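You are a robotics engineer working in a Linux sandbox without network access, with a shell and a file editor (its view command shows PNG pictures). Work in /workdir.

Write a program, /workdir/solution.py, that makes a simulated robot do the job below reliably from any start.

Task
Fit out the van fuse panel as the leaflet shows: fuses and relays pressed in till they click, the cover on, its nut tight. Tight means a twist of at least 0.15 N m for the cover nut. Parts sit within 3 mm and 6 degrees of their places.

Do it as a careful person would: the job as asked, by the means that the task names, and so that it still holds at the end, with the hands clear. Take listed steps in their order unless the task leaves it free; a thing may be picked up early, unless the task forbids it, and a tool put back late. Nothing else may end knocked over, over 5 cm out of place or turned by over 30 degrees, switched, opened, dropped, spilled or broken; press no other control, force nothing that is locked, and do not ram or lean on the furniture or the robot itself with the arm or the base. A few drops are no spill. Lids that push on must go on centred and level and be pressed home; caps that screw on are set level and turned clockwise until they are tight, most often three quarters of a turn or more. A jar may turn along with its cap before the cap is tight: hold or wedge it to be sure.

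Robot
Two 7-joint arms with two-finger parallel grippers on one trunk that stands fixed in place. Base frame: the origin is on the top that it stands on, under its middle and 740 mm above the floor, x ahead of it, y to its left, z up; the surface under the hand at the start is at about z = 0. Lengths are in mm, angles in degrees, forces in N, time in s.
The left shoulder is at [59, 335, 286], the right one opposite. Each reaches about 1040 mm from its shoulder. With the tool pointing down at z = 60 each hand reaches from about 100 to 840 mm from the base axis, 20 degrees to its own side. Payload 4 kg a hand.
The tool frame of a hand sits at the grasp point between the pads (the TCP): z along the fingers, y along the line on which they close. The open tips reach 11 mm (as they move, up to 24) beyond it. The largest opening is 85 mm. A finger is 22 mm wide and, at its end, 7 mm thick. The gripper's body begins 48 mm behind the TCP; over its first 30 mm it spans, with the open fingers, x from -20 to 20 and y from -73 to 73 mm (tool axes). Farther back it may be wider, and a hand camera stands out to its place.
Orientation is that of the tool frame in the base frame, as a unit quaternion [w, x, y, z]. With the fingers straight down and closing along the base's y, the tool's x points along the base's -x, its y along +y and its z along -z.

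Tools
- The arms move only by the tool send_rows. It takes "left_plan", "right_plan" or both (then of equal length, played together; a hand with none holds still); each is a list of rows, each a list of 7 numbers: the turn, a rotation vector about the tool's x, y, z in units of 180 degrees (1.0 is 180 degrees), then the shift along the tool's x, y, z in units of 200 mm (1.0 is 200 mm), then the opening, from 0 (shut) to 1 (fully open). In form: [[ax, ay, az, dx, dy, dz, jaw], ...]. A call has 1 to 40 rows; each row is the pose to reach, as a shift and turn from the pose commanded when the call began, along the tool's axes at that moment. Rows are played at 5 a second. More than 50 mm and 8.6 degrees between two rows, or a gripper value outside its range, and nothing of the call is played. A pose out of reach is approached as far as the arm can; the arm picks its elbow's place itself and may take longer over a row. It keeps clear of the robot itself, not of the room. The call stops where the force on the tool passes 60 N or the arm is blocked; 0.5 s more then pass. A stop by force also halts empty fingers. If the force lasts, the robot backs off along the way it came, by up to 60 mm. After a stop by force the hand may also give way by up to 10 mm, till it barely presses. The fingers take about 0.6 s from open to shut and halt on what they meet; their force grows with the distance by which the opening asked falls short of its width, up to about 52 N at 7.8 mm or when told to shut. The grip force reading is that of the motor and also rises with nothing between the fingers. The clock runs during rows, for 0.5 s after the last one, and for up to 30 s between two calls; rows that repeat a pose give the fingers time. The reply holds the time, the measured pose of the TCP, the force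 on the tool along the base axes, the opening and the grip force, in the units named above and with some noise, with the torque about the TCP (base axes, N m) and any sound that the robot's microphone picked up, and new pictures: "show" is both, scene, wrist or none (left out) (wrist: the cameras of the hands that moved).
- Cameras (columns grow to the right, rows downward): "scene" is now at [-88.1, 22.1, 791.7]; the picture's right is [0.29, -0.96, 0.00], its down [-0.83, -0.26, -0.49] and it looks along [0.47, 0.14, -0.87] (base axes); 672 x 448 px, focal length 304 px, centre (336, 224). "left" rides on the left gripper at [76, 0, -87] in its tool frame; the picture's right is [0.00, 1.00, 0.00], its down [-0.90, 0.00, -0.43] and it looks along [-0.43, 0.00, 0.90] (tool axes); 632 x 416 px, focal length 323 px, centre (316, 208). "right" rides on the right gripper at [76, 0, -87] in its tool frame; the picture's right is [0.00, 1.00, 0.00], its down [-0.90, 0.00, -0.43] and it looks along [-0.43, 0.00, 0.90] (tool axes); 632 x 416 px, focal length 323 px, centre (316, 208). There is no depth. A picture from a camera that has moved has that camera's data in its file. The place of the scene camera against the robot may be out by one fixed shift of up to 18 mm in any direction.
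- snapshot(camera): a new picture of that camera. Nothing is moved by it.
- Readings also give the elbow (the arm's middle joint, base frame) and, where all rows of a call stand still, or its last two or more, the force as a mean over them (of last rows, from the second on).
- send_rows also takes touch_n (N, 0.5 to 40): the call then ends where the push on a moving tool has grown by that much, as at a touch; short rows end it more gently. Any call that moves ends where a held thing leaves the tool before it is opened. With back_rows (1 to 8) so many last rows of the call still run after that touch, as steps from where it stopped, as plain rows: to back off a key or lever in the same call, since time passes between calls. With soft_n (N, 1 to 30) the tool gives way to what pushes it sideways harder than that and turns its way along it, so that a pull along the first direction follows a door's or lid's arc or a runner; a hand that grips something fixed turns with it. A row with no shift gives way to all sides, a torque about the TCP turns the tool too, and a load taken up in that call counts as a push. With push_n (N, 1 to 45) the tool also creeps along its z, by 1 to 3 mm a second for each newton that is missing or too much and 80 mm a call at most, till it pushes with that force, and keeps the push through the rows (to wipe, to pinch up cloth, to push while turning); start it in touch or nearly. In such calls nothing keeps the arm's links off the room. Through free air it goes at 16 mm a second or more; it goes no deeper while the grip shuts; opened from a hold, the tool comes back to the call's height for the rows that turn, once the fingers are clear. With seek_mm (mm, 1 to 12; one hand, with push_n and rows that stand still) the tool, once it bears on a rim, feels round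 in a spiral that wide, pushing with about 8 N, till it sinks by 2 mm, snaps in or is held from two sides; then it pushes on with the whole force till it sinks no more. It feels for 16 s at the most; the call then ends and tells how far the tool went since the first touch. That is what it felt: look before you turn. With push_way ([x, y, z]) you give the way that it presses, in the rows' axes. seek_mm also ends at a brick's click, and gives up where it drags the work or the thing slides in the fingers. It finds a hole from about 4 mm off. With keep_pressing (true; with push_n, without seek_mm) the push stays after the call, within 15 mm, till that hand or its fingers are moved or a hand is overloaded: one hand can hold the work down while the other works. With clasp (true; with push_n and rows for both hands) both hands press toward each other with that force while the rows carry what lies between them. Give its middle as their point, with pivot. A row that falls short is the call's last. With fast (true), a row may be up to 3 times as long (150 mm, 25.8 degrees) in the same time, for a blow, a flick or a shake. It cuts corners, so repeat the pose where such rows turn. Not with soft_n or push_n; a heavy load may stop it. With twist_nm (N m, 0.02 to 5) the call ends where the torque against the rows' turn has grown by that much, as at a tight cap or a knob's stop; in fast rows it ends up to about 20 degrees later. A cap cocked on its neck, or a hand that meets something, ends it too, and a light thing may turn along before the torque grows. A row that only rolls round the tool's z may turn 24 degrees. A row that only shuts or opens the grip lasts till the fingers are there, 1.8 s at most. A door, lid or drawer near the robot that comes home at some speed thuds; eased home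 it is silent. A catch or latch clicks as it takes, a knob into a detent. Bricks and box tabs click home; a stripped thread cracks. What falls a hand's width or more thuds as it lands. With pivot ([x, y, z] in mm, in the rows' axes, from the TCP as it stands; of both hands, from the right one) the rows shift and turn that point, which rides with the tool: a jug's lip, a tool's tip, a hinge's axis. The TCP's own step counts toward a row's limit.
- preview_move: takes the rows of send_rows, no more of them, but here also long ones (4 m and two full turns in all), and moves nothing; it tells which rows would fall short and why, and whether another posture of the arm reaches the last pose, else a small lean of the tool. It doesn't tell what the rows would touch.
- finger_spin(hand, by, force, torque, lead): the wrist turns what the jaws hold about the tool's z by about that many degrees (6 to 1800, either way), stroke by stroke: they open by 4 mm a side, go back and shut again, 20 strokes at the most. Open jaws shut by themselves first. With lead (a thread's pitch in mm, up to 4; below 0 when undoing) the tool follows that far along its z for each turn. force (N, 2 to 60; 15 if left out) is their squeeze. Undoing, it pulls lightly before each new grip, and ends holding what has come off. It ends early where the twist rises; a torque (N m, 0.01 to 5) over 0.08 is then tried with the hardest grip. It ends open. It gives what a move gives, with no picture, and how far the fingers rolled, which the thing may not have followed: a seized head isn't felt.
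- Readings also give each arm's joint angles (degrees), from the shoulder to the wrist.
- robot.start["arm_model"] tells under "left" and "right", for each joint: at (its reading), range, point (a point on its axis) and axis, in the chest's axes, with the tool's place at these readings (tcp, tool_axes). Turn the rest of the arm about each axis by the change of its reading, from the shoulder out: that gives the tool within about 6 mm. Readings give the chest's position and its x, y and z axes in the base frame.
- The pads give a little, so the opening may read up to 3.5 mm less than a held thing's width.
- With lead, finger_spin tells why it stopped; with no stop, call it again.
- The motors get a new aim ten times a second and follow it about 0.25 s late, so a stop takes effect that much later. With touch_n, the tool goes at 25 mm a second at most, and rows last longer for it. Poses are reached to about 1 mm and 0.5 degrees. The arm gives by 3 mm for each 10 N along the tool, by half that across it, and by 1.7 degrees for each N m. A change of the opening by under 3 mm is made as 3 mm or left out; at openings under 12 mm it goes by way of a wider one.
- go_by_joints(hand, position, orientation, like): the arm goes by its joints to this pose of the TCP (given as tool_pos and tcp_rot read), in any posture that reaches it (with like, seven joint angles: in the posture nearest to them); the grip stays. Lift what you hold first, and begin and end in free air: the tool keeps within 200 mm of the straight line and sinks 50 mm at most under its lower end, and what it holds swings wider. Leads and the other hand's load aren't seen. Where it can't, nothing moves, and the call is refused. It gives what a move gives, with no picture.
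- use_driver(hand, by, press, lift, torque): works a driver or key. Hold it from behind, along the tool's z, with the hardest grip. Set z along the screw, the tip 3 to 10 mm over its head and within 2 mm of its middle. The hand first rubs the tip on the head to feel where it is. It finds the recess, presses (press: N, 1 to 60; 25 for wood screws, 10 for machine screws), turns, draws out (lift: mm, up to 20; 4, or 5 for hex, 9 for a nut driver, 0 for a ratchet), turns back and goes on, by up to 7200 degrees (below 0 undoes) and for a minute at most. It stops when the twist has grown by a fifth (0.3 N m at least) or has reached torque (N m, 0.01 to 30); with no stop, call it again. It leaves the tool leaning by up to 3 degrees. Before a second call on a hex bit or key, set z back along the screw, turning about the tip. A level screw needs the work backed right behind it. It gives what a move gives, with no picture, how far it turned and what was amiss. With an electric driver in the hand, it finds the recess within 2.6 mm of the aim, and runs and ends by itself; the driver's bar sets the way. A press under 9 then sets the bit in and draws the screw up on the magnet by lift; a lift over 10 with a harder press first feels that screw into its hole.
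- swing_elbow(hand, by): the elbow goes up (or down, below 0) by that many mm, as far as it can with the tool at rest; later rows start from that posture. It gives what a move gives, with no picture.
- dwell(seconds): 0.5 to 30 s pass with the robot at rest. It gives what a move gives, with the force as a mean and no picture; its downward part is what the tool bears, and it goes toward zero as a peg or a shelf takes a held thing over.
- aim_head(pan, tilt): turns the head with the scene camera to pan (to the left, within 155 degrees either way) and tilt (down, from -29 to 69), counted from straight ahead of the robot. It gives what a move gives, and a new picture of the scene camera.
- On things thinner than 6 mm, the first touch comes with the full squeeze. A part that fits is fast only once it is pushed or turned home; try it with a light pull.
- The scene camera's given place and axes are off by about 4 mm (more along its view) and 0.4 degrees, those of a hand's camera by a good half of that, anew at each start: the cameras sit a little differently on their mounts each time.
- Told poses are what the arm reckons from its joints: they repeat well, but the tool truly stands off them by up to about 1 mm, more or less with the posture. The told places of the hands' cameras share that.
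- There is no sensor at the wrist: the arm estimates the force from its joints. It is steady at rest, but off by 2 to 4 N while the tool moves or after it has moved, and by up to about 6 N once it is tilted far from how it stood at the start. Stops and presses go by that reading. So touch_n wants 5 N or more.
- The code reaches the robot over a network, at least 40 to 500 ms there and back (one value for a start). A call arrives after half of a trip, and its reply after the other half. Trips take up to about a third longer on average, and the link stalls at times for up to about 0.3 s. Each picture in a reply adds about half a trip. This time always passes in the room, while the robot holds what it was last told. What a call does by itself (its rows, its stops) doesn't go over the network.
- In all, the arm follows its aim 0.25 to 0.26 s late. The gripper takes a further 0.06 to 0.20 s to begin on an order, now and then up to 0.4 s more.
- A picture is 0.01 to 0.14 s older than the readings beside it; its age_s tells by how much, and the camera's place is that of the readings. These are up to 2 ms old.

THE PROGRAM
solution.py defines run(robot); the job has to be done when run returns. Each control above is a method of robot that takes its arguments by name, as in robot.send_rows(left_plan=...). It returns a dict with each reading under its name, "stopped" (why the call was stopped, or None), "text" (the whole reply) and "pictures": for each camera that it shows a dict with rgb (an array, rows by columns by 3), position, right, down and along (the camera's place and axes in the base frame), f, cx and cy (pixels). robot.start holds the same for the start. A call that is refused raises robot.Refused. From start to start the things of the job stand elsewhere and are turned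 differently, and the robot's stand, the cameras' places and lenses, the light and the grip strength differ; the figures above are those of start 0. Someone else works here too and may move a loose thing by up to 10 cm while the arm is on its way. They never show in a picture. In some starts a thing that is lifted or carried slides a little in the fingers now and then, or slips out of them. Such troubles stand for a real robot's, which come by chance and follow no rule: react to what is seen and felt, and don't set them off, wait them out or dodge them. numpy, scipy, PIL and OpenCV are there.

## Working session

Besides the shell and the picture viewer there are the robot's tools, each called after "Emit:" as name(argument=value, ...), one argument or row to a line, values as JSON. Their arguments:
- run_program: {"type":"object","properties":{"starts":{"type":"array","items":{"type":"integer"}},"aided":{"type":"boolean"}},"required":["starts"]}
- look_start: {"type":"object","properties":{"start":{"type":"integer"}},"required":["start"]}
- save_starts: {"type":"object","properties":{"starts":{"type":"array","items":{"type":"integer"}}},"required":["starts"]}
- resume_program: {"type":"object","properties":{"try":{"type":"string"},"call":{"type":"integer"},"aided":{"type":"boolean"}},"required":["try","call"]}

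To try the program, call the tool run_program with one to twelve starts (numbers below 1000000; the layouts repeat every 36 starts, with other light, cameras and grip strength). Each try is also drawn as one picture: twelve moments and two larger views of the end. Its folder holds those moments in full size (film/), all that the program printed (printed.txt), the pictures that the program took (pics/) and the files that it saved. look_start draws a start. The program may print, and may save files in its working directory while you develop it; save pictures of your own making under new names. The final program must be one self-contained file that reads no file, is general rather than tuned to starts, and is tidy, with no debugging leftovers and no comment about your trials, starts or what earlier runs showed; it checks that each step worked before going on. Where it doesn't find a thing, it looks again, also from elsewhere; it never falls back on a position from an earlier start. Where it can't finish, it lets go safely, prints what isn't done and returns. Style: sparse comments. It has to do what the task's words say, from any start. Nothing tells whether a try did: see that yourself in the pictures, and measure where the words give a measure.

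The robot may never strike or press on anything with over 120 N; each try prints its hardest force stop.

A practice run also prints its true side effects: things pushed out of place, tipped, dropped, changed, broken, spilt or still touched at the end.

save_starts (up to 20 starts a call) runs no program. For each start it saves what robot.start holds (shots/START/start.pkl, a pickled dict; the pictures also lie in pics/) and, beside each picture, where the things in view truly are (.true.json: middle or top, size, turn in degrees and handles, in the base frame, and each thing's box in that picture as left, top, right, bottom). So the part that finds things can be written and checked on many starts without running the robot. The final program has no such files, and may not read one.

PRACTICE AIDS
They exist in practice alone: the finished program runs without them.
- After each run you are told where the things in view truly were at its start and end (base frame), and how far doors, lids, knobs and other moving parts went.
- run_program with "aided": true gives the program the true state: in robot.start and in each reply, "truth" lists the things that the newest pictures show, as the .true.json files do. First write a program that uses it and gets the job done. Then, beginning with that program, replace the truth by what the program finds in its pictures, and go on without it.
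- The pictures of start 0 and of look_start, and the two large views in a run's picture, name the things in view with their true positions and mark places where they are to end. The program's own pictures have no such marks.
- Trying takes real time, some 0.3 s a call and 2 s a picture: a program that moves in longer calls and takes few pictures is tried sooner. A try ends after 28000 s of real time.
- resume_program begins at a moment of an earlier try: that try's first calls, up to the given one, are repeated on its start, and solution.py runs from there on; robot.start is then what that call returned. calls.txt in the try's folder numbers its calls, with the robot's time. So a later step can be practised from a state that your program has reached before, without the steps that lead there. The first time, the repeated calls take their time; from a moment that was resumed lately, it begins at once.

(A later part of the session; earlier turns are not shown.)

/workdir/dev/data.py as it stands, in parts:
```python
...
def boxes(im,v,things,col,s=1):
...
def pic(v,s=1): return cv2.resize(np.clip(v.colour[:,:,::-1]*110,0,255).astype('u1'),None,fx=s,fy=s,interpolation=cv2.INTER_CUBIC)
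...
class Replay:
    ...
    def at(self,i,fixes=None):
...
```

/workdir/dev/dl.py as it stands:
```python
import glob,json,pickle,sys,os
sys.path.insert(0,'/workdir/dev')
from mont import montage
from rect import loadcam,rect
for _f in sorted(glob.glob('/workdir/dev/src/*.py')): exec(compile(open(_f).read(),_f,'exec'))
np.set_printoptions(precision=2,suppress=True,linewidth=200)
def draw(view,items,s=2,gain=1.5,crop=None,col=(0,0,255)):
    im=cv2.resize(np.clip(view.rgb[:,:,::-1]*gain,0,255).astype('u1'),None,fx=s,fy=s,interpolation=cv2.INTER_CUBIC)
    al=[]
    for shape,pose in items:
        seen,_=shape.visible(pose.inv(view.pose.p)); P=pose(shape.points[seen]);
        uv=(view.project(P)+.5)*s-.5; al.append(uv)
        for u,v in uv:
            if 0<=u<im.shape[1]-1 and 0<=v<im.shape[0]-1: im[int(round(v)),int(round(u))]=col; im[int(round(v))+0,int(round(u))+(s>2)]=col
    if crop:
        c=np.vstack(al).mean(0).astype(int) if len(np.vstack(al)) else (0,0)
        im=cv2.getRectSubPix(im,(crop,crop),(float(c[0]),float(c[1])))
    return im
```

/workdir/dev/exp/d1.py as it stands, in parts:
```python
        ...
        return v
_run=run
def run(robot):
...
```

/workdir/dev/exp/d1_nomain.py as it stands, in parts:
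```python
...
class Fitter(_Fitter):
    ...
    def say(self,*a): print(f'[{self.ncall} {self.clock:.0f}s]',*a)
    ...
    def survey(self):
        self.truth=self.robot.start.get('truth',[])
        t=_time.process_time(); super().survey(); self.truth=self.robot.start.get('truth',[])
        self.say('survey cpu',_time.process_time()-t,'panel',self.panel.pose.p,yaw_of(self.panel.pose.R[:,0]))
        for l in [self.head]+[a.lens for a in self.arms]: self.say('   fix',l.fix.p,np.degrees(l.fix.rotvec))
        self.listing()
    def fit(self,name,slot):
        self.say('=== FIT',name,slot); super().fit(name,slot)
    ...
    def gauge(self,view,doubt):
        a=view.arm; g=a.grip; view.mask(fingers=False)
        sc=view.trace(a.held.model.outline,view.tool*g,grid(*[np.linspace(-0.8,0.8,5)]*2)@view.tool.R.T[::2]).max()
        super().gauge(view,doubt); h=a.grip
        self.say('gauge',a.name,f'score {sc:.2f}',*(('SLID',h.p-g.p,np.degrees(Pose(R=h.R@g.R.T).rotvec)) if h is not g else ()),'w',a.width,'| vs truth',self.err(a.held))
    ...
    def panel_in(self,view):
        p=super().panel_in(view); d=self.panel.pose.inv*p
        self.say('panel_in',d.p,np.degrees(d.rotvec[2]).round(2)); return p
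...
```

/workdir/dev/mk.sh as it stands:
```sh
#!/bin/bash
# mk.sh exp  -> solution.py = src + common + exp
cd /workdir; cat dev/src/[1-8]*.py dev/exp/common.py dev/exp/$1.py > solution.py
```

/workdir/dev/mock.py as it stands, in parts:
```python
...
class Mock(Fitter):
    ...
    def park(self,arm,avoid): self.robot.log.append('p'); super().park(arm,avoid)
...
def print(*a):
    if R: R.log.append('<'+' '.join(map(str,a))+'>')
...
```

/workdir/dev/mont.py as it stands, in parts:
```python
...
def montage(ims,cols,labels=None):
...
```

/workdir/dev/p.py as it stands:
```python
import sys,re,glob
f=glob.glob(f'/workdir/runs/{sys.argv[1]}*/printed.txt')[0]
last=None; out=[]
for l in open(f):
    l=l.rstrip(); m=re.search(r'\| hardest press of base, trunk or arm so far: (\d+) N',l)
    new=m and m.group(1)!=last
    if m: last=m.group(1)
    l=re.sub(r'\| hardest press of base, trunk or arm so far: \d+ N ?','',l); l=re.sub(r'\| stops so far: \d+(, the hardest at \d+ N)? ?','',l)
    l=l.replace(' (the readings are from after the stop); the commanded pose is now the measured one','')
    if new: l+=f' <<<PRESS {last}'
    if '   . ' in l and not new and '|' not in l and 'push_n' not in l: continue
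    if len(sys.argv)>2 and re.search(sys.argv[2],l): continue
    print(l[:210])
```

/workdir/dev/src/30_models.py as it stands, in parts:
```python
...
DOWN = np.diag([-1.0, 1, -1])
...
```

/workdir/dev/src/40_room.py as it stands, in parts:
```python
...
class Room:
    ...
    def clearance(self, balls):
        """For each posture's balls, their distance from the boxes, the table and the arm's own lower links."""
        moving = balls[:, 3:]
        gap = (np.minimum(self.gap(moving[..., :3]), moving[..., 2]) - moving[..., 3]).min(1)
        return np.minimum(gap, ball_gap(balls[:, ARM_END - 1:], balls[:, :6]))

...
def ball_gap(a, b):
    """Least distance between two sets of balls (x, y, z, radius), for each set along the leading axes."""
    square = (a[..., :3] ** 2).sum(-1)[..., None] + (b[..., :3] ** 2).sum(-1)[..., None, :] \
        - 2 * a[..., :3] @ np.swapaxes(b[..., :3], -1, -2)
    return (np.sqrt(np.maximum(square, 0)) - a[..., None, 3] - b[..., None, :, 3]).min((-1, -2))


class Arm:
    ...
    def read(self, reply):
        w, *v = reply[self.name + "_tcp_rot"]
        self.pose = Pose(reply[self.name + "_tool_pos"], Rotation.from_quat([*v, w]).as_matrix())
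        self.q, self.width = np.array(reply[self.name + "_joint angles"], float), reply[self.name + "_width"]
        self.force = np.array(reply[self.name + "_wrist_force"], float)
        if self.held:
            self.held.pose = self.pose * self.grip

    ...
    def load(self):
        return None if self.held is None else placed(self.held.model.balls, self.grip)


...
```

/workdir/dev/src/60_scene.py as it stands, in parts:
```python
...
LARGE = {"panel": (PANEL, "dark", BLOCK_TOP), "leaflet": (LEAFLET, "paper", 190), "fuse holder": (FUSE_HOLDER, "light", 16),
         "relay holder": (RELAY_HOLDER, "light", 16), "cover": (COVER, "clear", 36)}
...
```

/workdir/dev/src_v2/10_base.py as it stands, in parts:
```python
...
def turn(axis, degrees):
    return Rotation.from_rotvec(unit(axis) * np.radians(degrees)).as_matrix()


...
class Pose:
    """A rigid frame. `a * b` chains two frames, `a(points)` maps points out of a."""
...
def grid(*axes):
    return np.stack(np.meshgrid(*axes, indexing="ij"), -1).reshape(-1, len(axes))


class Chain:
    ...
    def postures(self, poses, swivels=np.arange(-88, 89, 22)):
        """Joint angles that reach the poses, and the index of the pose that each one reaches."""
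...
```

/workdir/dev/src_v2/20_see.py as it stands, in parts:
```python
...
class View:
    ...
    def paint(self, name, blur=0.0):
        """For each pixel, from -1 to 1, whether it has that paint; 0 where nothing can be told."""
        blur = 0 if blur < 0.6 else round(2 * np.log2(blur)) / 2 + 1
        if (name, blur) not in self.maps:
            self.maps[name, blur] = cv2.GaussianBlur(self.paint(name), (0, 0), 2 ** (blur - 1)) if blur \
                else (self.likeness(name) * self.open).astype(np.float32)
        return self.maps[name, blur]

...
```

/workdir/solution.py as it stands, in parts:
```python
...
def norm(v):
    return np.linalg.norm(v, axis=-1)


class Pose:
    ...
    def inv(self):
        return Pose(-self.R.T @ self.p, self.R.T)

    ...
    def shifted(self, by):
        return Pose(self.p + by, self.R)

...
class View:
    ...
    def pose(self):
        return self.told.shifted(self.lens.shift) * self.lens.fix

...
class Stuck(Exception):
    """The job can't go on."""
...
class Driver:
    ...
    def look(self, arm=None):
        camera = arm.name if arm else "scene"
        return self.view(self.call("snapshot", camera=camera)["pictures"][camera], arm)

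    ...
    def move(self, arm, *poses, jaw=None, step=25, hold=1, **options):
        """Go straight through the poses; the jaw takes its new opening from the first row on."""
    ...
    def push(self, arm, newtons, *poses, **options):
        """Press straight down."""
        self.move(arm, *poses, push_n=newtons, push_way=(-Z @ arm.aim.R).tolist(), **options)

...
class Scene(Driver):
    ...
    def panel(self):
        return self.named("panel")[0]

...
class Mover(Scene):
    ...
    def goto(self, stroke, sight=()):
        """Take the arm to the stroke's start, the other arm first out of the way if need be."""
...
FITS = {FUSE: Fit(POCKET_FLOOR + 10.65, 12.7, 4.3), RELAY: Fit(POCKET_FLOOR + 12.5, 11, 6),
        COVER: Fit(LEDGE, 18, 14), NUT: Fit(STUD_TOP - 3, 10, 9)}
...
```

```bash
cd /workdir/dev/src && export OMP_NUM_THREADS=1 OPENBLAS_NUM_THREADS=1 && cat > ../ed.py <<'E'
def sub(f,a,b):
    f='/workdir/dev/src/'+{'10':'10_base','20':'20_see','30':'30_models','40':'40_room','50':'50_drive','60':'60_scene','70':'70_reach','80':'80_job'}[str(f)]+'.py'
    s=open(f).read(); assert s.count(a)==1,(f,a,s.count(a)); open(f,'w').write(s.replace(a,b))
def between(f,a,b,new):
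    f='/workdir/dev/src/'+{'10':'10_base','20':'20_see','30':'30_models','40':'40_room','50':'50_drive','60':'60_scene','70':'70_reach','80':'80_job'}[str(f)]+'.py'
    s=open(f).read(); assert s.count(a)==1,(f,a,s.count(a)); i=s.index(a); j=s.index(b,i+1) if b else len(s); open(f,'w').write(s[:i]+new+s[j:])
E
cd .. && python3 - <<'E'
from ed import *
between(70,'    def park(self','        for wary, k in','''    def park(self, arm, avoid):
        """Take an arm to a high place, if possible on its own side, well away from these balls."""
        places = grid((-150, 100, 300, 450, 600), (0, 150, 300, 450, 650), (260, 400), range(0, 360, 90))
        side = np.sign(arm.chain.points[0, 1])
        Q, index = arm.chain.postures([Pose((x, side * y, z), turn(Z, yaw) @ DOWN) for x, y, z, yaw in places], (-40, 0, 40))
        room, balls = self.room(), arm.balls(Q, load=arm.load())
        gap, leeway, apart = room.clearance(balls), room.leeway(balls).min(1), ball_gap(balls[:, 3:], avoid)
        cost = 0.1 * np.abs(Q - arm.q).sum(1) + 30 * (Q[:, 1] < 0) + 3 * np.maximum(0, 14 - np.abs(Q[:, 5]))
        cost += np.maximum(0, (50, 10, 90, 300) - np.c_[gap, leeway, apart, places[index, 1]]) @ (5, 3, 3, 0.15)
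''')
E
(python3 mock.py '[32,5,7,22,35,1,3,11,19]' > /tmp/a.txt &) ; python3 mock.py '[0,2,4,16,24,30,31,8,28]' > /tmp/b.txt; sleep 20; cut -c1-520 /tmp/a.txt /tmp/b.txt
```

```text
32 cpu 34s sim 562s calls 359 pics 31 exposed 86 deep (-588, 'r', 29, array([-174.,  888.,  316.]), 0) p p p | yel p L30/t0/w14 m150 iR13 p | gre L30/t0/w14 m150 p iR33 p | yel L52/t30/w14 m150 p iR34 p | ora L25/t0/w14 m150 iR22 | red p L40/t15/w14 m150 iR11 p | blu p L55/t30/w14 m150 iR37 | rel p R37/t0/w14 m150 iL19 p | rel p L31/t0/w14 m150 iR10 | cov p L0/t0/w14 iL12 | nut L0/t0/w14 iL6 sweep150 p p
5 cpu 30s sim 489s calls 283 pics 31 exposed 12 deep (-54, 'r', 8, array([ 93., 362., 679.]), 0) p p | yel R43/t15/w14 m150 iL14 | gre L46/t15/w14 m150 iR38 p | yel L39/t15/w14 m150 p iR13 p | ora L24/t0/w14 m150 p iR11 | red R29/t0/w14 m150 p iL29 | blu R22/t0/w14 m150 iL25 | rel L21/t0/w14 m150 p iR9 p | rel R52/t15/w14 m150 iL31 | cov p L0/t0/w14 iL10 | nut L0/t0/w14 iL19 sweep150 p p
7 cpu 27s sim 427s calls 244 pics 31 exposed 1 deep (-9, 'r', 8, array([ 70., 306., 663.]), 7) p | yel p L25/t0/w14 m150 iR9 p | gre L34/t15/w14 m150 p iR12 p | yel R25/t0/w14 m150 iL21 p | ora L24/t0/w14 m150 iR11 | red p R26/t0/w14 m150 iL17 p | blu p R27/t0/w14 m150 iL24 p | rel p R25/t0/w14 m150 iL11 | rel p R36/t0/w14 m150 iL30 p | cov L0/t0/w14 iL7 | nut p R0/t0/w14 iR11 sweep150 p p
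22 cpu 47s sim 631s calls 368 pics 32 exposed 54 deep (-86, 'l', 19, array([-206.,  402.,  385.]), 0) p p | yel L0/t0/w14 iL35 p | gre p R28/t0/w14 m150 iL26 p | yel p R28/t0/w14 m150 iL24 p | ora p R29/t0/w14 m150 iL25 p | red p R33/t0/w14 m150 iL25 p | blu p R50/t0/w14 m150 iL61 p | rel p R40/t15/w14 m150 iL19 | rel p L321/t15/w14 PUT p L58/t15/w14 m150 iR51 | cov p L10/t15/w14 iL10 | nut L10/t15/w14 iL14 p sweep150 p p p
35 cpu 38s sim 626s calls 348 pics 31 exposed 13 deep (-88, 'l', 19, array([-205.,  393.,  406.]), 0) p p | yel p L57/t15/w14 m150 iR39 | gre R36/t15/w14 m150 p iL22 p | yel p R70/t30/w14 m150 iL24 p | ora p R28/t0/w14 m150 iL24 p | red p R28/t0/w14 m150 iL23 p | blu p R27/t0/w14 m150 iL24 p | rel p R37/t15/w14 m150 iL19 p | rel R47/t30/w14 m150 p iL25 p | cov L0/t0/w14 iL6 | nut L29/t30/w14 iL13 p sweep150 p p p
1 cpu 28s sim 472s calls 268 pics 28 exposed 4 deep (-2, 'r', 19, array([126., 319., 400.]), 0) p p | yel R28/t0/w14 m150 iL20 p | gre R24/t0/w14 m150 p iL20 p | yel STUCK(hidden) | ora p R27/t0/w14 m150 iL24 p | red R21/t0/w14 m150 p iL25 p | blu p R30/t0/w14 m150 iL24 p | rel L45/t15/w14 m150 iR20 p | rel R45/t15/w14 m150 iL22 | cov p L0/t0/w14 iL15 | nut p R43/t30/w14 iR17 sweep150 p p p
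3 cpu 31s sim 421s calls 232 pics 25 exposed 0 deep (0,) p | yel p L53/t30/w14 m150 iR21 p | gre R27/t0/w14 m150 iL19 p | yel STUCK(hidden) | ora R22/t0/w14 m150 p iL21 p | red R21/t0/w14 m150 p iL20 p | blu p R31/t0/w14 m150 iL23 p | rel L30/t0/w14 m150 iR19 p | rel STUCK(hidden) | cov p L0/t0/w14 iL11 | nut L21/t30/w14 iL7 sweep150 p p
11 cpu 28s sim 427s calls 240 pics 28 exposed 0 deep (0,) p | yel p R35/t0/w14 m150 iL21 p | gre p R27/t0/w14 m150 iL20 p | yel p R29/t0/w14 m150 iL22 | ora p R31/t0/w14 m150 iL24 p | red p R27/t0/w14 m150 iL19 p | blu p R29/t0/w14 m150 iL21 p | rel p L60/t15/w14 m150 iR33 | rel STUCK(hidden) | cov R10/t15/w14 iR62 | nut L0/t0/w14 iL11 p sweep150 p p
19 cpu 24s sim 403s calls 233 pics 28 exposed 0 deep (0,) p | yel R27/t0/w14 m150 iL17 p | gre p R27/t0/w14 m150 iL16 | yel p R46/t15/w14 m150 iL41 | ora p R38/t15/w14 m150 iL17 p | red p R25/t0/w14 m150 iL16 | blu p R53/t30/w14 m150 iL29 p | rel R35/t15/w14 m150 iL12 | rel STUCK(hidden) | cov p L0/t0/w14 iL8 | nut L0/t0/w14 iL16 sweep150 p p
0 cpu 37s sim 487s calls 274 pics 31 exposed 0 deep (0,) p p | yel L29/t0/w14 m150 p iR29 p | gre L21/t0/w14 m150 iR27 | yel L32/t15/w14 m150 p iR22 p | ora L22/t0/w14 m150 p iR18 p | red L21/t0/w14 m150 p iR22 p | blu L21/t0/w14 m150 iR21 | rel p R26/t0/w14 m150 iL17 | rel R45/t0/w14 m150 iL69 | cov L0/t0/w14 iL43 | nut L0/t0/w14 iL34 sweep150 p p p
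2 cpu 38s sim 493s calls 281 pics 31 exposed 0 deep (0,) p | yel L25/t0/w14 m150 p iR29 p | gre L21/t0/w14 m150 p iR23 p | yel L22/t0/w14 m150 p iR22 p | ora L40/t15/w14 m150 iR27 | red L24/t0/w14 m150 p iR16 p | blu L34/t0/w14 m150 iR46 p | rel R36/t15/w14 m150 iL17 | rel R67/t30/w14 m150 iL65 p | cov L0/t0/w14 iL46 | nut L0/t0/w14 iL30 sweep150 p p p
4 cpu 41s sim 561s calls 308 pics 31 exposed 0 deep (0,) p p | yel L28/t0/w14 m150 p iR33 p | gre L24/t0/w14 m150 p iR30 p | yel p L39/t0/w14 m150 iR53 p | ora p L29/t0/w14 m150 iR18 p | red p L39/t15/w14 m150 iR15 p | blu p L28/t0/w14 m150 iR21 p | rel R28/t0/w14 m150 iL21 | rel p R69/t0/w14 m150 iL77 p | cov L0/t0/w14 iL40 | nut L0/t0/w14 iL46 sweep150 p p p
16 cpu 31s sim 553s calls 341 pics 31 exposed 71 deep (-36, 'r', 19, array([332., 344., 449.]), 24) p | yel R29/t0/w14 m150 iL19 p | gre p R33/t0/w14 m150 iL20 p | yel p R27/t0/w14 m150 iL22 p | ora p R27/t0/w14 m150 iL23 p | red p R26/t0/w14 m150 iL17 | blu p R48/t15/w14 m150 iL40 p | rel R35/t15/w14 m150 iL12 | rel R61/t30/w14 m150 p iL23 p | cov L0/t0/w14 iL14 | nut p L21/t30/w14 iL6 sweep150 p p
24 cpu 35s sim 497s calls 280 pics 28 exposed 11 deep (-33, 'r', 8, array([423., 323., 671.]), 4) p | yel L33/t0/w14 m150 p iR21 p | gre L27/t0/w14 m150 iR20 | yel p L56/t30/w14 m150 iR29 p | ora L23/t0/w14 m150 p iR23 p | red p L29/t0/w14 m150 iR20 p | blu STUCK(hidden) | rel R48/t15/w14 m150 iL39 | rel R67/t15/w14 m150 iL33 p | cov p R0/t0/w14 iR15 | nut L10/t15/w14 iL36 p sweep150 p p p
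30 cpu 22s sim 406s calls 237 pics 28 exposed 9 deep (-25, 'l', 19, array([-218.,  332.,  396.]), 0) p | yel p R28/t0/w14 m150 iL21 | gre p R29/t0/w14 m150 iL18 | yel p L69/t15/w14 m150 iR73 | ora R32/t0/w14 m150 iL33 p | red p R31/t0/w14 m150 iL26 | blu p R30/t0/w14 m150 iL27 | rel p L39/t15/w14 m150 iR11 p | rel STUCK(hidden) | cov R0/t0/w14 iR43 | nut R0/t0/w14 iR41 sweep150 p p p
31 cpu 26s sim 469s calls 268 pics 31 exposed 9 deep (-25, 'l', 19, array([-171.,  332.,  390.]), 0) p | yel R26/t0/w14 m150 iL15 | gre p R47/t0/w14 m150 iL23 p | yel p R52/t30/w14 m150 iL21 | ora p R32/t0/w14 m150 iL24 p | red p R31/t0/w14 m150 iL24 p | blu p R28/t0/w14 m150 iL21 p | rel p R38/t15/w14 m150 iL11 | rel R46/t15/w14 m150 p iL21 p | cov R10/t15/w14 iR58 p | nut p L28/t30/w14 iL6 sweep150 p p
8 cpu 33s sim 477s calls 271 pics 31 exposed 0 deep (0,) p | yel R29/t0/w14 m150 iL20 p | gre p R26/t0/w14 m150 iL20 p | yel L64/t15/w14 m150 iR64 p | ora R28/t0/w14 m150 iL23 p | red p R41/t15/w14 m150 iL22 p | blu L113/t0/w6 m150 iR78 | rel R29/t0/w14 m150 p iL18 p | rel R59/t30/w14 m150 p iL23 p | cov L0/t0/w14 iL4 | nut L0/t0/w14 iL8 sweep150 p p
28 cpu 36s sim 531s calls 303 pics 31 exposed 7 deep (-9, 'l', 19, array([-242.,  307.,  477.]), 0) p | yel R27/t0/w14 m150 iL23 p | gre p R27/t0/w14 m150 iL22 p | yel L92/t30/w14 m150 iR62 | ora R42/t15/w14 m150 iL32 p | red p R28/t0/w14 m150 iL31 p | blu p R37/t0/w14 m150 iL29 p | rel p R43/t15/w14 m150 iL13 | rel R67/t30/w14 m150 iL27 p | cov L10/t15/w14 iL15 | nut L0/t0/w14 iL16 sweep150 p p p
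```

```bash
cd /workdir/dev && sed -i 's/^_run=run/_run=run/' exp/d1.py && python3 - <<'E'
s=open('exp/d1.py').read()
open('exp/d1_nomain.py','w').write(s[:s.index('_run=run')])
E
cat > exp/e9_body.py <<'E'

class F2(Fitter):
    def insert(self,stroke,troubles):
        arm,thing=stroke.arm,stroke.arm.held; fit=FITS[thing.model]
        self.goto(stroke); view=self.look(arm); seat=self.panel_in(view)*stroke.index; self.gauge(view,False)
        home=seat*arm.grip.inv
        self.say('home',home.p,arm.name,arm.q)
        def st(tag):
            r=self.robot.snapshot(camera=arm.name) if tag[0]=='!' else {}
            t=[(self.panel.pose.inv(x['centre']),x['tilt']) for x in r.get('truth',[]) if x['name'].startswith(thing.name) and 'holder' not in x['name'] and norm(np.array(x['centre'])-seat.p)<80]
            print('      >>',tag,'rel',arm.pose.p-home.p,'F',arm.force,'rot',np.degrees(Pose(R=arm.pose.R@home.R.T).rotvec),self.snapped,t)
        def start(off=(0,0,0)):
            self.move(arm,home.shifted(np.array(off)+(fit.rim+9)*Z),step=8); self.snapped=False; st('!hover')
            self.move(arm,home.shifted(np.array(off)),step=2,touch_n=7); st('touch')
        def out():
            st('!end')
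            self.move(arm,arm.pose.shifted(25*Z),step=2); st('out')
        def circle(r,n=12): return [arm.aim.shifted(r*np.array([np.cos(a),np.sin(a),0])) for a in np.arange(n+1)*2*np.pi/n]+[arm.aim]
        try:
            print('== soft'); start(); self.push(arm,20,hold=7); st('20')
            self.push(arm,33,hold=12,soft_n=2); st('33 soft'); out()
        except Failed as e: print(e); out()
        print('== plain'); start(); self.push(arm,20,hold=7); st('20'); self.push(arm,33,hold=8); st('33')
        for r in (1,2,3):
            if not self.snapped: self.push(arm,33,*circle(r),hold=1); st(f'circle {r}')
        out()
        print('== null'); start(); f0=arm.force; self.push(arm,20,hold=7); st('20')
        self.push(arm,20,arm.aim.shifted(arm.force*(1,1,0)/6.7),hold=4); st('20 nulled')
        self.push(arm,33,arm.aim.shifted(arm.force*(1,1,0)/6.7),hold=8); st('33')
        if not self.snapped: self.push(arm,33,arm.aim.shifted(arm.force*(1,1,0)/6.7),hold=6); st('33 nulled')
        out()
        raise Stuck('end')
def run(robot):
    D=F2(robot); D.survey()
    try: D.fit('relay',112)
    except Stuck: pass
    pickle.dump(Fitter.records,open('records.pkl','wb'))
E
cat exp/d1_nomain.py exp/e9_body.py > exp/e9.py && ./mk.sh e9 && python3 -c "compile(open('/workdir/solution.py').read(),'s','exec')"
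```

```text
(no output)
```

Emit:
run_program(
  starts=[1,32],
  aided=true,
)

```text
start 1: the program ran to its end; ended at 183 s after 75 calls; force stops 0; side effects: fp relay0 is still touched; picture: runs/026_start1/film.png
truly, at the start (base frame, mm): fuse cover middle [329.0, -279.0, 18.0], turned -91.0 degrees; yellow fuse middle [327.0, -82.0, 5.0], turned -147.0 degrees; green fuse middle [316.0, 183.0, 5.0], turned 134.0 degrees; orange fuse middle [294.0, 277.0, 5.0], turned 33.0 degrees; red fuse middle [348.0, -1.0, 5.0], turned 127.0 degrees; blue fuse middle [237.0, 192.0, 5.0], turned 70.0 degrees; plug-in relay middle [265.0, -191.0, 18.0], turned 1.0 degrees; plug-in relay middle [250.0, -368.0, 14.0], turned 32.0 degrees; cover nut middle [75.0, 254.0, 7.0], turned -40.0 degrees; leaflet middle [536.0, -124.0, 133.0], turned -99.0 degrees; brown fuse middle [160.0, 200.0, 20.0], turned -90.0 degrees; fuse holder middle [160.0, 200.0, 8.0], turned -90.0 degrees; relay holder middle [160.0, -410.0, 8.0], turned -90.0 degrees
truly, at the end (base frame, mm): fuse cover middle [329.0, -279.0, 18.0], turned -91.0 degrees; yellow fuse middle [327.0, -82.0, 5.0], turned -147.0 degrees; green fuse middle [316.0, 183.0, 5.0], turned 134.0 degrees; orange fuse middle [294.0, 277.0, 5.0], turned 33.0 degrees; red fuse middle [348.0, -1.0, 5.0], turned 127.0 degrees; blue fuse middle [237.0, 192.0, 5.0], turned 70.0 degrees; plug-in relay middle [194.0, -262.0, 38.0], turned 90.0 degrees; plug-in relay middle [250.0, -368.0, 14.0], turned 32.0 degrees; cover nut middle [75.0, 254.0, 7.0], turned -40.0 degrees; relay holder middle [160.0, -410.0, 8.0], turned -90.0 degrees; leaflet middle [536.0, -124.0, 133.0], turned -99.0 degrees
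] False []
      >> !end rel [0.57 1.52 5.46] F [ 0.   2.3 31.7] rot [-1.14 -0.13 -0.03] False []
      >> out rel [-1.63  7.82 16.86] F [-0.7  0.9 -0.6] rot [-0.11 -0.13 -0.01] False []
== plain
      >> !hover rel [ 0.07  0.12 19.76] F [-0.4  0.3 -1.1] rot [-0.22 -0.25 -0.01] False []
[58 155s]    . send_rows left {'touch_n': 7} p [ 190.9 -261.8   76.5] F [-1.1  1.   0.3] w 28.1 | stopped in row 8 (left hand): touch
      >> touch rel [0.27 1.02 9.96] F [-1.1  1.   0.3] rot [-0.22 -0.25 -0.01] False []
[59 158s]    . send_rows left {'push_n': 20} p [ 191.1 -262.1   73.4] F [-2.1  9.7 19. ] w 28.1 | 
      >> 20 rel [0.47 0.72 6.86] F [-2.1  9.7 19. ] rot [ 0.12 -0.36 -0.01] False []
[60 160s]    . send_rows left {'push_n': 33} p [ 191.2 -262.3   71.7] F [-2.3 14.  32.3] w 28.1 | 
      >> 33 rel [0.57 0.52 5.16] F [-2.3 14.  32.3] rot [ 0.23 -0.36  0.11] False []
[61 163s]    . send_rows left {'push_n': 33} p [ 191.5 -262.3   68.1] F [-1.9 14.5 31.7] w 28.1 | heard: snap
      >> circle 1 rel [0.87 0.52 1.56] F [-1.9 14.5 31.7] rot [ 0.12 -0.13 -0.01] True []
      >> !end rel [0.87 0.52 1.56] F [-1.9 14.5 31.7] rot [ 0.12 -0.13 -0.01] True []
      >> out rel [0.87 0.72 1.66] F [  2.7  -5.9 -22.4] rot [-0.11 -0.13 -0.01] True []
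== null
      >> !hover rel [0.87 0.72 1.66] F [  2.8  -2.  -11.6] rot [-0.11 -0.25 -0.01] False []
[64 171s]    . send_rows left {'touch_n': 7} p [ 191.4 -262.1   68.2] F [ 0.9  3.2 -0.3] w 28.1 | stopped in row 7 (left hand): touch
      >> touch rel [0.77 0.72 1.66] F [ 0.9  3.2 -0.3] rot [ 0.01 -0.36 -0.01] False []
[65 173s]    . send_rows left {'push_n': 20} p [ 191.4 -262.2   68.2] F [ 0.3 11.1 20.2] w 28.1 | 
      >> 20 rel [0.77 0.62 1.66] F [ 0.3 11.1 20.2] rot [ 0.   -0.25  0.11] False []
[66 174s]    . send_rows left {'push_n': 20} p [ 191.5 -262.2   68.1] F [ 0.4  8.9 19.5] w 28.1 | 
      >> 20 nulled rel [0.87 0.62 1.56] F [ 0.4  8.9 19.5] rot [ 0.   -0.25  0.11] False []
[67 177s]    . send_rows left {'push_n': 33} p [ 191.5 -262.1   68.1] F [ 0.5 12.  32.6] w 28.1 | 
      >> 33 rel [0.87 0.72 1.56] F [ 0.5 12.  32.6] rot [-0.23 -0.13  0.1 ] False []
[68 179s]    . send_rows left {'push_n': 33} p [ 191.5 -262.    68. ] F [ 0.2  9.2 32.9] w 28.1 | 
      >> 33 nulled rel [0.87 0.82 1.46] F [ 0.2  9.2 32.9] rot [-0.45 -0.25  0.1 ] False []
      >> !end rel [0.87 0.82 1.46] F [ 0.2  9.2 32.9] rot [-0.45 -0.25  0.1 ] False []
      >> out rel [1.17 1.42 1.96] F [  4.2 -13.2 -21.9] rot [-1.14 -0.13  0.09] False []

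start 32: the program ran to its end; ended at 484 s after 157 calls; force stops 0; side effects: none; picture: runs/026_start32/film.png
truly, at the start (base frame, mm): fuse cover middle [493.0, -84.0, 18.0], turned 7.0 degrees; yellow fuse middle [848.0, -4.0, 5.0], turned 152.0 degrees; green fuse middle [499.0, 222.0, 5.0], turned -135.0 degrees; yellow fuse middle [552.0, 25.0, 5.0], turned 122.0 degrees; orange fuse middle [756.0, 166.0, 5.0], turned -21.0 degrees; red fuse middle [715.0, -38.0, 5.0], turned 110.0 degrees; blue fuse middle [832.0, 62.0, 5.0], turned 143.0 degrees; plug-in relay middle [249.0, -144.0, 14.0], turned -150.0 degrees; plug-in relay middle [179.0, 254.0, 14.0], turned -30.0 degrees; cover nut middle [413.0, 187.0, 7.0], turned -80.0 degrees
truly, at the end (base frame, mm): fuse cover middle [493.0, -84.0, 18.0], turned 7.0 degrees; yellow fuse middle [848.0, -4.0, 5.0], turned 152.0 degrees; green fuse middle [499.0, 222.0, 5.0], turned -135.0 degrees; yellow fuse middle [552.0, 25.0, 5.0], turned 122.0 degrees; orange fuse middle [756.0, 166.0, 5.0], turned -21.0 degrees; red fuse middle [715.0, -38.0, 5.0], turned 110.0 degrees; blue fuse middle [832.0, 62.0, 5.0], turned 143.0 degrees; plug-in relay middle [179.0, 254.0, 14.0], turned -30.0 degrees; cover nut middle [413.0, 187.0, 7.0], turned -80.0 degrees; brown fuse middle [650.0, 90.0, 20.0], turned -180.0 degrees; fuse holder middle [650.0, 90.0, 8.0], turned -180.0 degrees
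 0.   0.5] w 28.0 | stopped in row 10 (left hand): touch
[49 231s] park left
no way for the right arm; trying again
[50 247s] park left
no way for the right arm; trying again
[123 370s] park left
no way for the right arm; trying again
[150 407s] park left
no way for the right arm; trying again
[151 422s] park left
no way for the right arm; trying again
[152 438s] park left
no way for the right arm; trying again
[153 453s] park right
the right arm can't get out of the way; trying again
[153 453s] park right
the right arm can't get out of the way; trying again
[153 453s] park right
the right arm can't get out of the way; trying again
[153 453s] park right
the right arm can't get out of the way; trying again
[153 453s] park right
the right arm can't get out of the way; trying again
[153 453s] park right
the right arm can't get out of the way; trying again
[153 453s] park right
the right arm can't get out of the way; trying again
[153 453s] park right
the right arm can't get out of the way; trying again
[153 453s] park right
the right arm can't get out of the way; trying again
[153 453s] park right
the right arm can't get out of the way; trying again
[153 453s] park right
the right arm can't get out of the way; trying again
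[153 453s] park right
the right arm can't get out of the way; trying again
[153 453s] park right
the right arm can't get out of the way; trying again
[153 453s] park right
the right arm can't get out of the way; trying again
[153 453s] park right
the right arm can't get out of the way; trying again
[153 453s] park right
the right arm can't get out of the way; trying again
[153 453s] park right
the right arm can't get out of the way; trying again
[153 453s] park right
the right arm can't get out of the way; trying again
[153 453s] park right
the right arm can't get out of the way; trying again
[153 453s] park left
no way for the right arm; trying again
[154 484s] park right
the right arm can't get out of the way; trying again
[154 484s] park right
the right arm can't get out of the way; trying again
[154 484s] park right
the right arm can't get out of the way; trying again
[154 484s] park right
the right arm can't get out of the way; trying again
[154 484s] park right
the right arm can't get out of the way; trying again
[154 484s] park right
the right arm can't get out of the way; trying again
[154 484s] park right
the right arm can't get out of the way; trying again
[154 484s] park right
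the right arm can't get out of the way; trying again
```

```bash
cd /workdir; python3 dev/p.py 026_start1 'park|panel_in|width' | sed -n '1,200p' | grep -n -A14 "== soft" | cut -c1-230; python3 dev/p.py 026_start32 'width' | uniq | head -60 | cut -c1-200
```

```text
39:== soft
40-      >> !hover rel [-0.03  0.12 19.66] F [-0.6  0.2  0.1] rot [-0.22 -0.02 -0.13] False []
41-[53 142s]    . send_rows left {'touch_n': 7} p [ 190.9 -262.1   77.8] F [0.3 1.3 1.3] w 28.1 | stopped in row 6 (left hand): touch
42-      >> touch rel [ 0.27  0.72 11.26] F [0.3 1.3 1.3] rot [ 0.12 -0.02 -0.12] False []
43-[54 144s]    . send_rows left {'push_n': 20} p [ 191.2 -262.6   73.2] F [-1.9  9.2 18.6] w 28.1 |
44-      >> 20 rel [0.57 0.22 6.66] F [-1.9  9.2 18.6] rot [ 0.35 -0.13 -0.  ] False []
45-[55 148s]    . send_rows left {'push_n': 33, 'soft_n': 2} p [ 191.2 -261.3   72. ] F [ 0.   2.3 31.7] w 28.1 |
46-      >> 33 soft rel [0.57 1.52 5.46] F [ 0.   2.3 31.7] rot [-1.14 -0.13 -0.03] False []
47-      >> !end rel [0.57 1.52 5.46] F [ 0.   2.3 31.7] rot [-1.14 -0.13 -0.03] False []
48-      >> out rel [-1.63  7.82 16.86] F [-0.7  0.9 -0.6] rot [-0.11 -0.13 -0.01] False []
49-== plain
50-      >> !hover rel [ 0.07  0.12 19.76] F [-0.4  0.3 -1.1] rot [-0.22 -0.25 -0.01] False []
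51-[58 155s]    . send_rows left {'touch_n': 7} p [ 190.9 -261.8   76.5] F [-1.1  1.   0.3] w 28.1 | stopped in row 8 (left hand): touch
52-      >> touch rel [0.27 1.02 9.96] F [-1.1  1.   0.3] rot [-0.22 -0.25 -0.01] False []
53-[59 158s]    . send_rows left {'push_n': 20} p [ 191.1 -262.1   73.4] F [-2.1  9.7 19. ] w 28.1 |
[0 0s] park right
[2 4s] park right
[2 4s] look_at [307.45  60.89  34.  ]
[4 38s] look_at [307.45  60.89  34.  ]
[6 45s] look_at [307.45  60.89  34.  ]
[8 50s] look_at [307.45  60.89  34.  ]
[8 50s] park left
[16 75s] look_at [307.45  60.89  34.  ]
[16 75s] park left
[17 84s] look_at [307.45  60.89  34.  ]
[17 84s] park left
[19 94s] survey cpu 199.370543963 panel [299.31  55.21   0.07] -179.6073365658188
[19 94s]    fix [ 4.04  2.16 -4.32] [-0.11 -0.26 -0.24]
[19 94s]    fix [-0.82 -1.83 -1.83] [-0.02  0.46 -0.54]
[19 94s]    fix [0. 0. 0.] [0. 0. 0.]
[19 94s]        panel [299.31  55.21   0.07] up [ 0. -0.  1.] sharp 0.28 fit 0.89 no truth
[19 94s]        cover [494.33 -88.35   0.  ] up [0. 0. 1.] sharp 0.25 fit 0.48 d [ 1.33 -4.35  0.  ] yaw -0.4
[19 94s]        leaflet [ 513.58 -162.73    0.  ] up [0. 0. 1.] sharp 0.25 fit 0.44 no truth
[19 94s]        fuse holder [ 322.59 -251.49    0.  ] up [0. 0. 1.] sharp 0.21 fit 0.69 no truth
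[19 94s]        relay holder [22.34 87.59  0.  ] up [0. 0. 1.] sharp 0.70 fit 0.50 no truth
[19 94s]        relay [ 254.11 -142.91   14.  ] up [1. 0. 0.] sharp 0.83 fit 0.94 d [ 0.34 -1.66  0.  ] yaw 1.7
[19 94s]        nut [411.19 187.85   7.  ] up [0. 0. 1.] sharp 0.83 fit 0.63 d [-1.81  0.85  0.  ] yaw -11.9
[19 94s]        nut [418.14 387.55  12.2 ] up [1. 0. 0.] sharp 0.71 fit 0.40 d [  5.14 200.55   5.2 ] yaw 0.0
[19 94s]        green fuse [501.27 226.94   4.45] up [1. 0. 0.] sharp 0.66 fit 0.60 d [-2.22  0.45  0.  ] yaw -0.4
[19 94s]        yellow fuse [553.79  21.09   4.45] up [1. 0. 0.] sharp 0.66 fit 0.97 d [-1.58  1.47  0.  ] yaw -0.3
[19 94s]        orange fuse [748.5  170.33   4.45] up [1. 0. 0.] sharp 0.52 fit 0.60 d [-1.57  2.06  0.  ] yaw 2.3
[19 94s]        relay [ 242.84 -342.03   14.  ] up [1. 0. 0.] sharp 0.49 fit 0.60 d [ -10.92 -200.78    0.  ] yaw 94.2
[19 94s]        red fuse [715.49 -40.55   4.45] up [1. 0. 0.] sharp 0.47 fit 0.60 d [-1.68  3.42  0.  ] yaw 4.0
[19 94s]        relay [173.77 256.79  14.  ] up [1. 0. 0.] sharp 0.28 fit 0.60 d [-0.46  0.04  0.  ] yaw 2.5
[19 94s]        relay [ 279.81 -319.32   14.  ] up [1. 0. 0.] sharp 0.24 fit 0.60 d [  26.04 -178.07    0.  ] yaw 39.9
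[19 94s]        blue fuse [834.81  62.02   4.45] up [1. 0. 0.] sharp 0.21 fit 0.60 d [-2.26  3.84  0.  ] yaw -0.4
[19 94s]        yellow fuse [851.45  -3.48   4.45] up [1. 0. 0.] sharp 0.20 fit 0.60 d [-2.16  3.5   0.  ] yaw -7.4
[19 94s] === FIT relay 112
the left arm took another posture; trying again
[25 137s] grasp relay left cost 45 tilt 15 open 42 sharp 1.45 fit 0.96 up [1. 0. 0.] [ 253.39 -140.76   14.  ] d [-0.37  0.49  0.  ] yaw 0.8
[29 150s] hand_over left
[33 162s] gauge left score 0.65 w 28.0 | vs truth d [ 0.37 -2.82 -1.2 ] yaw 0.2
no way for the right arm; trying again
[33 162s] hand_over left
[35 170s] look_at [440.15 110.17 150.51]
[35 170s] gauge left score 0.66 SLID [-0.04  0.   -0.4 ] [-0.   -0.02  0.  ] w 28.0 | vs truth d [ 0.15 -2.46 -0.84] yaw 0.1
no way for the right arm; trying again
[35 170s] hand_over left
[37 187s] look_at [239.79 109.95 150.2 ]
[37 187s] gauge left score 0.77 SLID [-0.03  0.    0.08] [-0.   -0.34 -0.  ] w 28.0 | vs truth d [-1.25 -2.12 -0.29] yaw -0.2
no way for the right arm; trying again
[37 187s] PUT_DOWN left
[38 208s] REFUSED go_by_joints was refused: it found no way there; nothing moved {'position': array([  8.1, 198.7, 727.2]), 'like': array([147. , -52.6, -16.1,  92.9,  41.3,  74.6,  -4.9])} [array([ 6
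[39 211s] REFUSED go_by_joints was refused: it found no way there; nothing moved {'position': array([  8.1, 198.7, 727.2]), 'like': array([147. , -52.6, -16.1,  92.9,  41.3,  74.6,  -4.9])} [array([10
[40 213s] REFUSED go_by_joints was refused: it found no way there; nothing moved {'position': array([  8.1, 198.7, 727.2]), 'like': array([147. , -52.6, -16.1,  92.9,  41.3,  74.6,  -4.9])} [array([12
[47 227s]    . send_rows left {'touch_n': 8} p [-185.5   79.9   43.9] F [-0.5  0.   0.5] w 28.0 | stopped in row 10 (left hand): touch
[49 231s] park left
no way for the right arm; trying again
[50 247s] park left
no way for the right arm; trying again
[123 370s] park left
no way for the right arm; trying again
[150 407s] park left
no way for the right arm; trying again
[151 422s] park left
```

```bash
cd /workdir; head -8 runs/026_start32/calls.txt | cut -c1-400; grep -n -m6 -E "leant|stopp" runs/026_start32/printed.txt | cut -c1-330; ls runs/026_start32 runs/026_start32/film
```

```text
1 2.7 s go_by_joints
2 3.7 s go_by_joints
3 38.5 s go_by_joints
4 38.7 s snapshot
5 45.4 s go_by_joints
6 45.6 s snapshot
7 49.9 s go_by_joints
8 50.1 s snapshot
62:[47 227s]    . send_rows left {'touch_n': 8} p [-185.5   79.9   43.9] F [-0.5  0.   0.5] w 28.0 | stopped in row 10 (left hand): touch
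runs/026_start32:
calls.txt
film
film.png
pics
printed.txt
records.pkl
solution.py

runs/026_start32/film:
00_0s.png
01_57s.png
02_75s.png
03_94s.png
04_123s.png
05_155s.png
06_208s.png
07_265s.png
08_316s.png
09_354s.png
10_422s.png
11_484s.png
```

View /workdir/runs/026_start32/film.png

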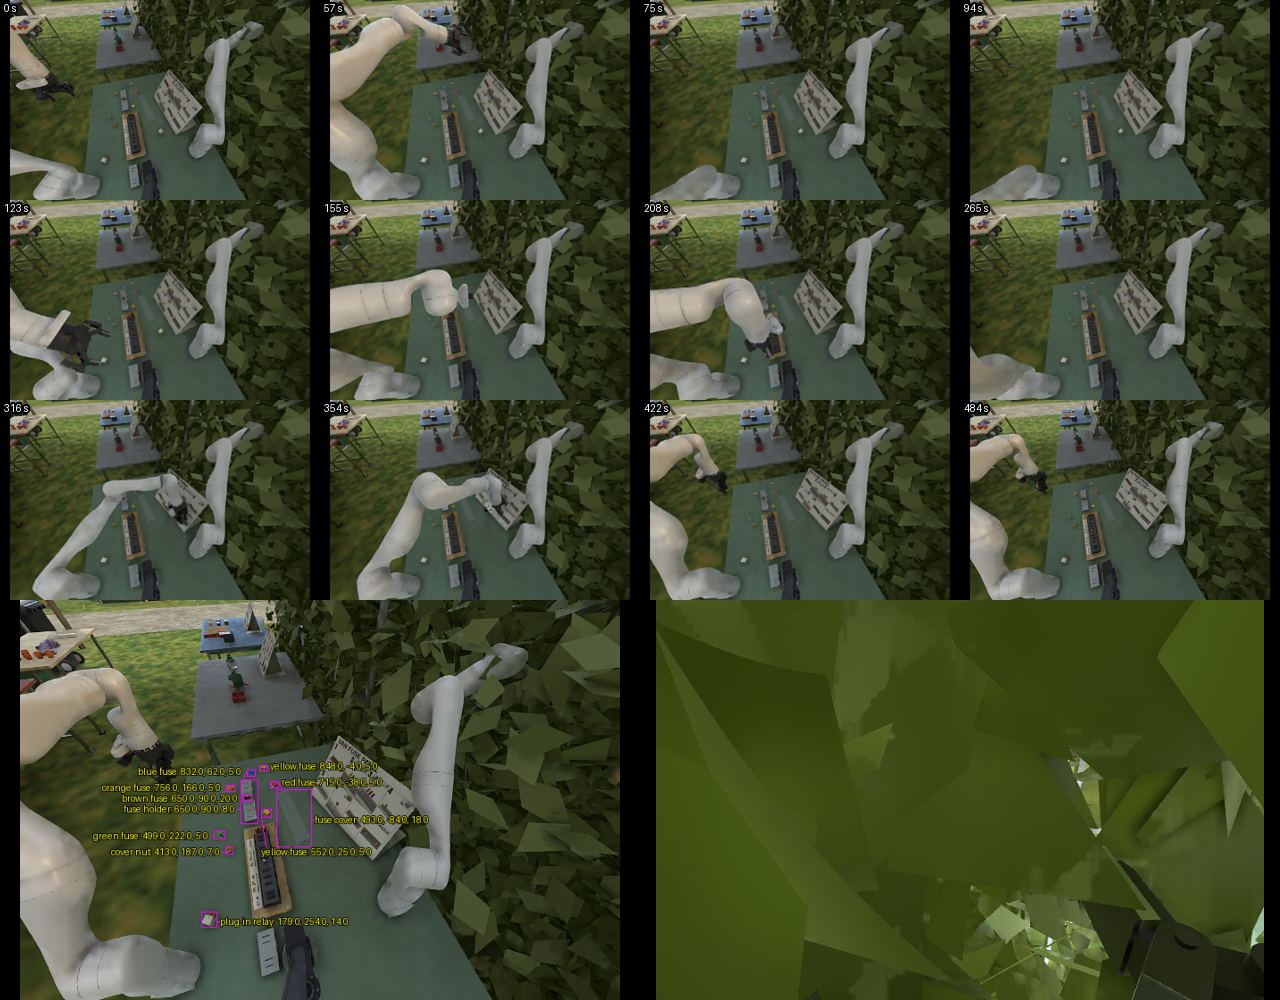

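```bash
cd /workdir/dev && export OMP_NUM_THREADS=1 OPENBLAS_NUM_THREADS=1 && cat > c22.py <<'E'
from data import *
R=Replay('026_start32'); D=R.D
fx=R.rec[9]['fixes']; sh=R.rec[9]['shift']
V=[]
for i in range(7):
    v=R.at(i,fx); V.append(v); print(i,R.rec[i]['n'],R.rec[i]['arm'],R.rec[i]['stack'][:2],[(t['name'],t['pose'][0].round().tolist(),round(t['fit'],2)) for t in R.rec[i]['things'] if t['name'] in LARGE])
R.at(9); D.head.shift=sh
ims=[boxes(pic(v),v,[t for t in D.things if t.name in LARGE],(255,0,255)) for v in V]
ims2=[cv2.cvtColor(np.uint8(127+127*v.paint('paper')),cv2.COLOR_GRAY2BGR) for v in V]
cv2.imwrite('/workdir/view/a.png',montage([ims[0],ims2[0],ims[2],ims2[2],ims[3],ims2[3]],2,['']*6))
E
python3 c22.py
```

```text
0 0 None ['survey', 'survey'] []
1 0 left ['survey', 'survey'] []
2 0 right ['survey', 'survey'] []
3 4 left ['look', 'look_at'] [('panel', [307.0, 61.0, 0.0], np.float64(0.89)), ('leaflet', [413.0, -307.0, 0.0], np.float64(0.71)), ('fuse holder', [652.0, 94.0, 0.0], np.float64(0.53)), ('relay holder', [42.0, 100.0, 0.0], np.float64(0.93)), ('cover', [494.0, -88.0, 0.0], np.float64(0.48))]
4 6 left ['look', 'look_at'] [('panel', [307.0, 61.0, 0.0], np.float64(0.89)), ('leaflet', [413.0, -307.0, 0.0], np.float64(0.71)), ('fuse holder', [652.0, 94.0, 0.0], np.float64(0.53)), ('relay holder', [42.0, 100.0, 0.0], np.float64(0.93)), ('cover', [494.0, -88.0, 0.0], np.float64(0.48))]
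5 8 left ['look', 'look_at'] [('panel', [307.0, 61.0, 0.0], np.float64(0.89)), ('leaflet', [413.0, -307.0, 0.0], np.float64(0.71)), ('fuse holder', [652.0, 94.0, 0.0], np.float64(0.53)), ('relay holder', [42.0, 100.0, 0.0], np.float64(0.93)), ('cover', [494.0, -88.0, 0.0], np.float64(0.48))]
6 19 None ['look', 'survey'] [('panel', [307.0, 61.0, 0.0], np.float64(0.89)), ('leaflet', [413.0, -307.0, 0.0], np.float64(0.71)), ('fuse holder', [652.0, 94.0, 0.0], np.float64(0.53)), ('relay holder', [42.0, 100.0, 0.0], np.float64(0.93)), ('cover', [494.0, -88.0, 0.0], np.float64(0.48))]
```

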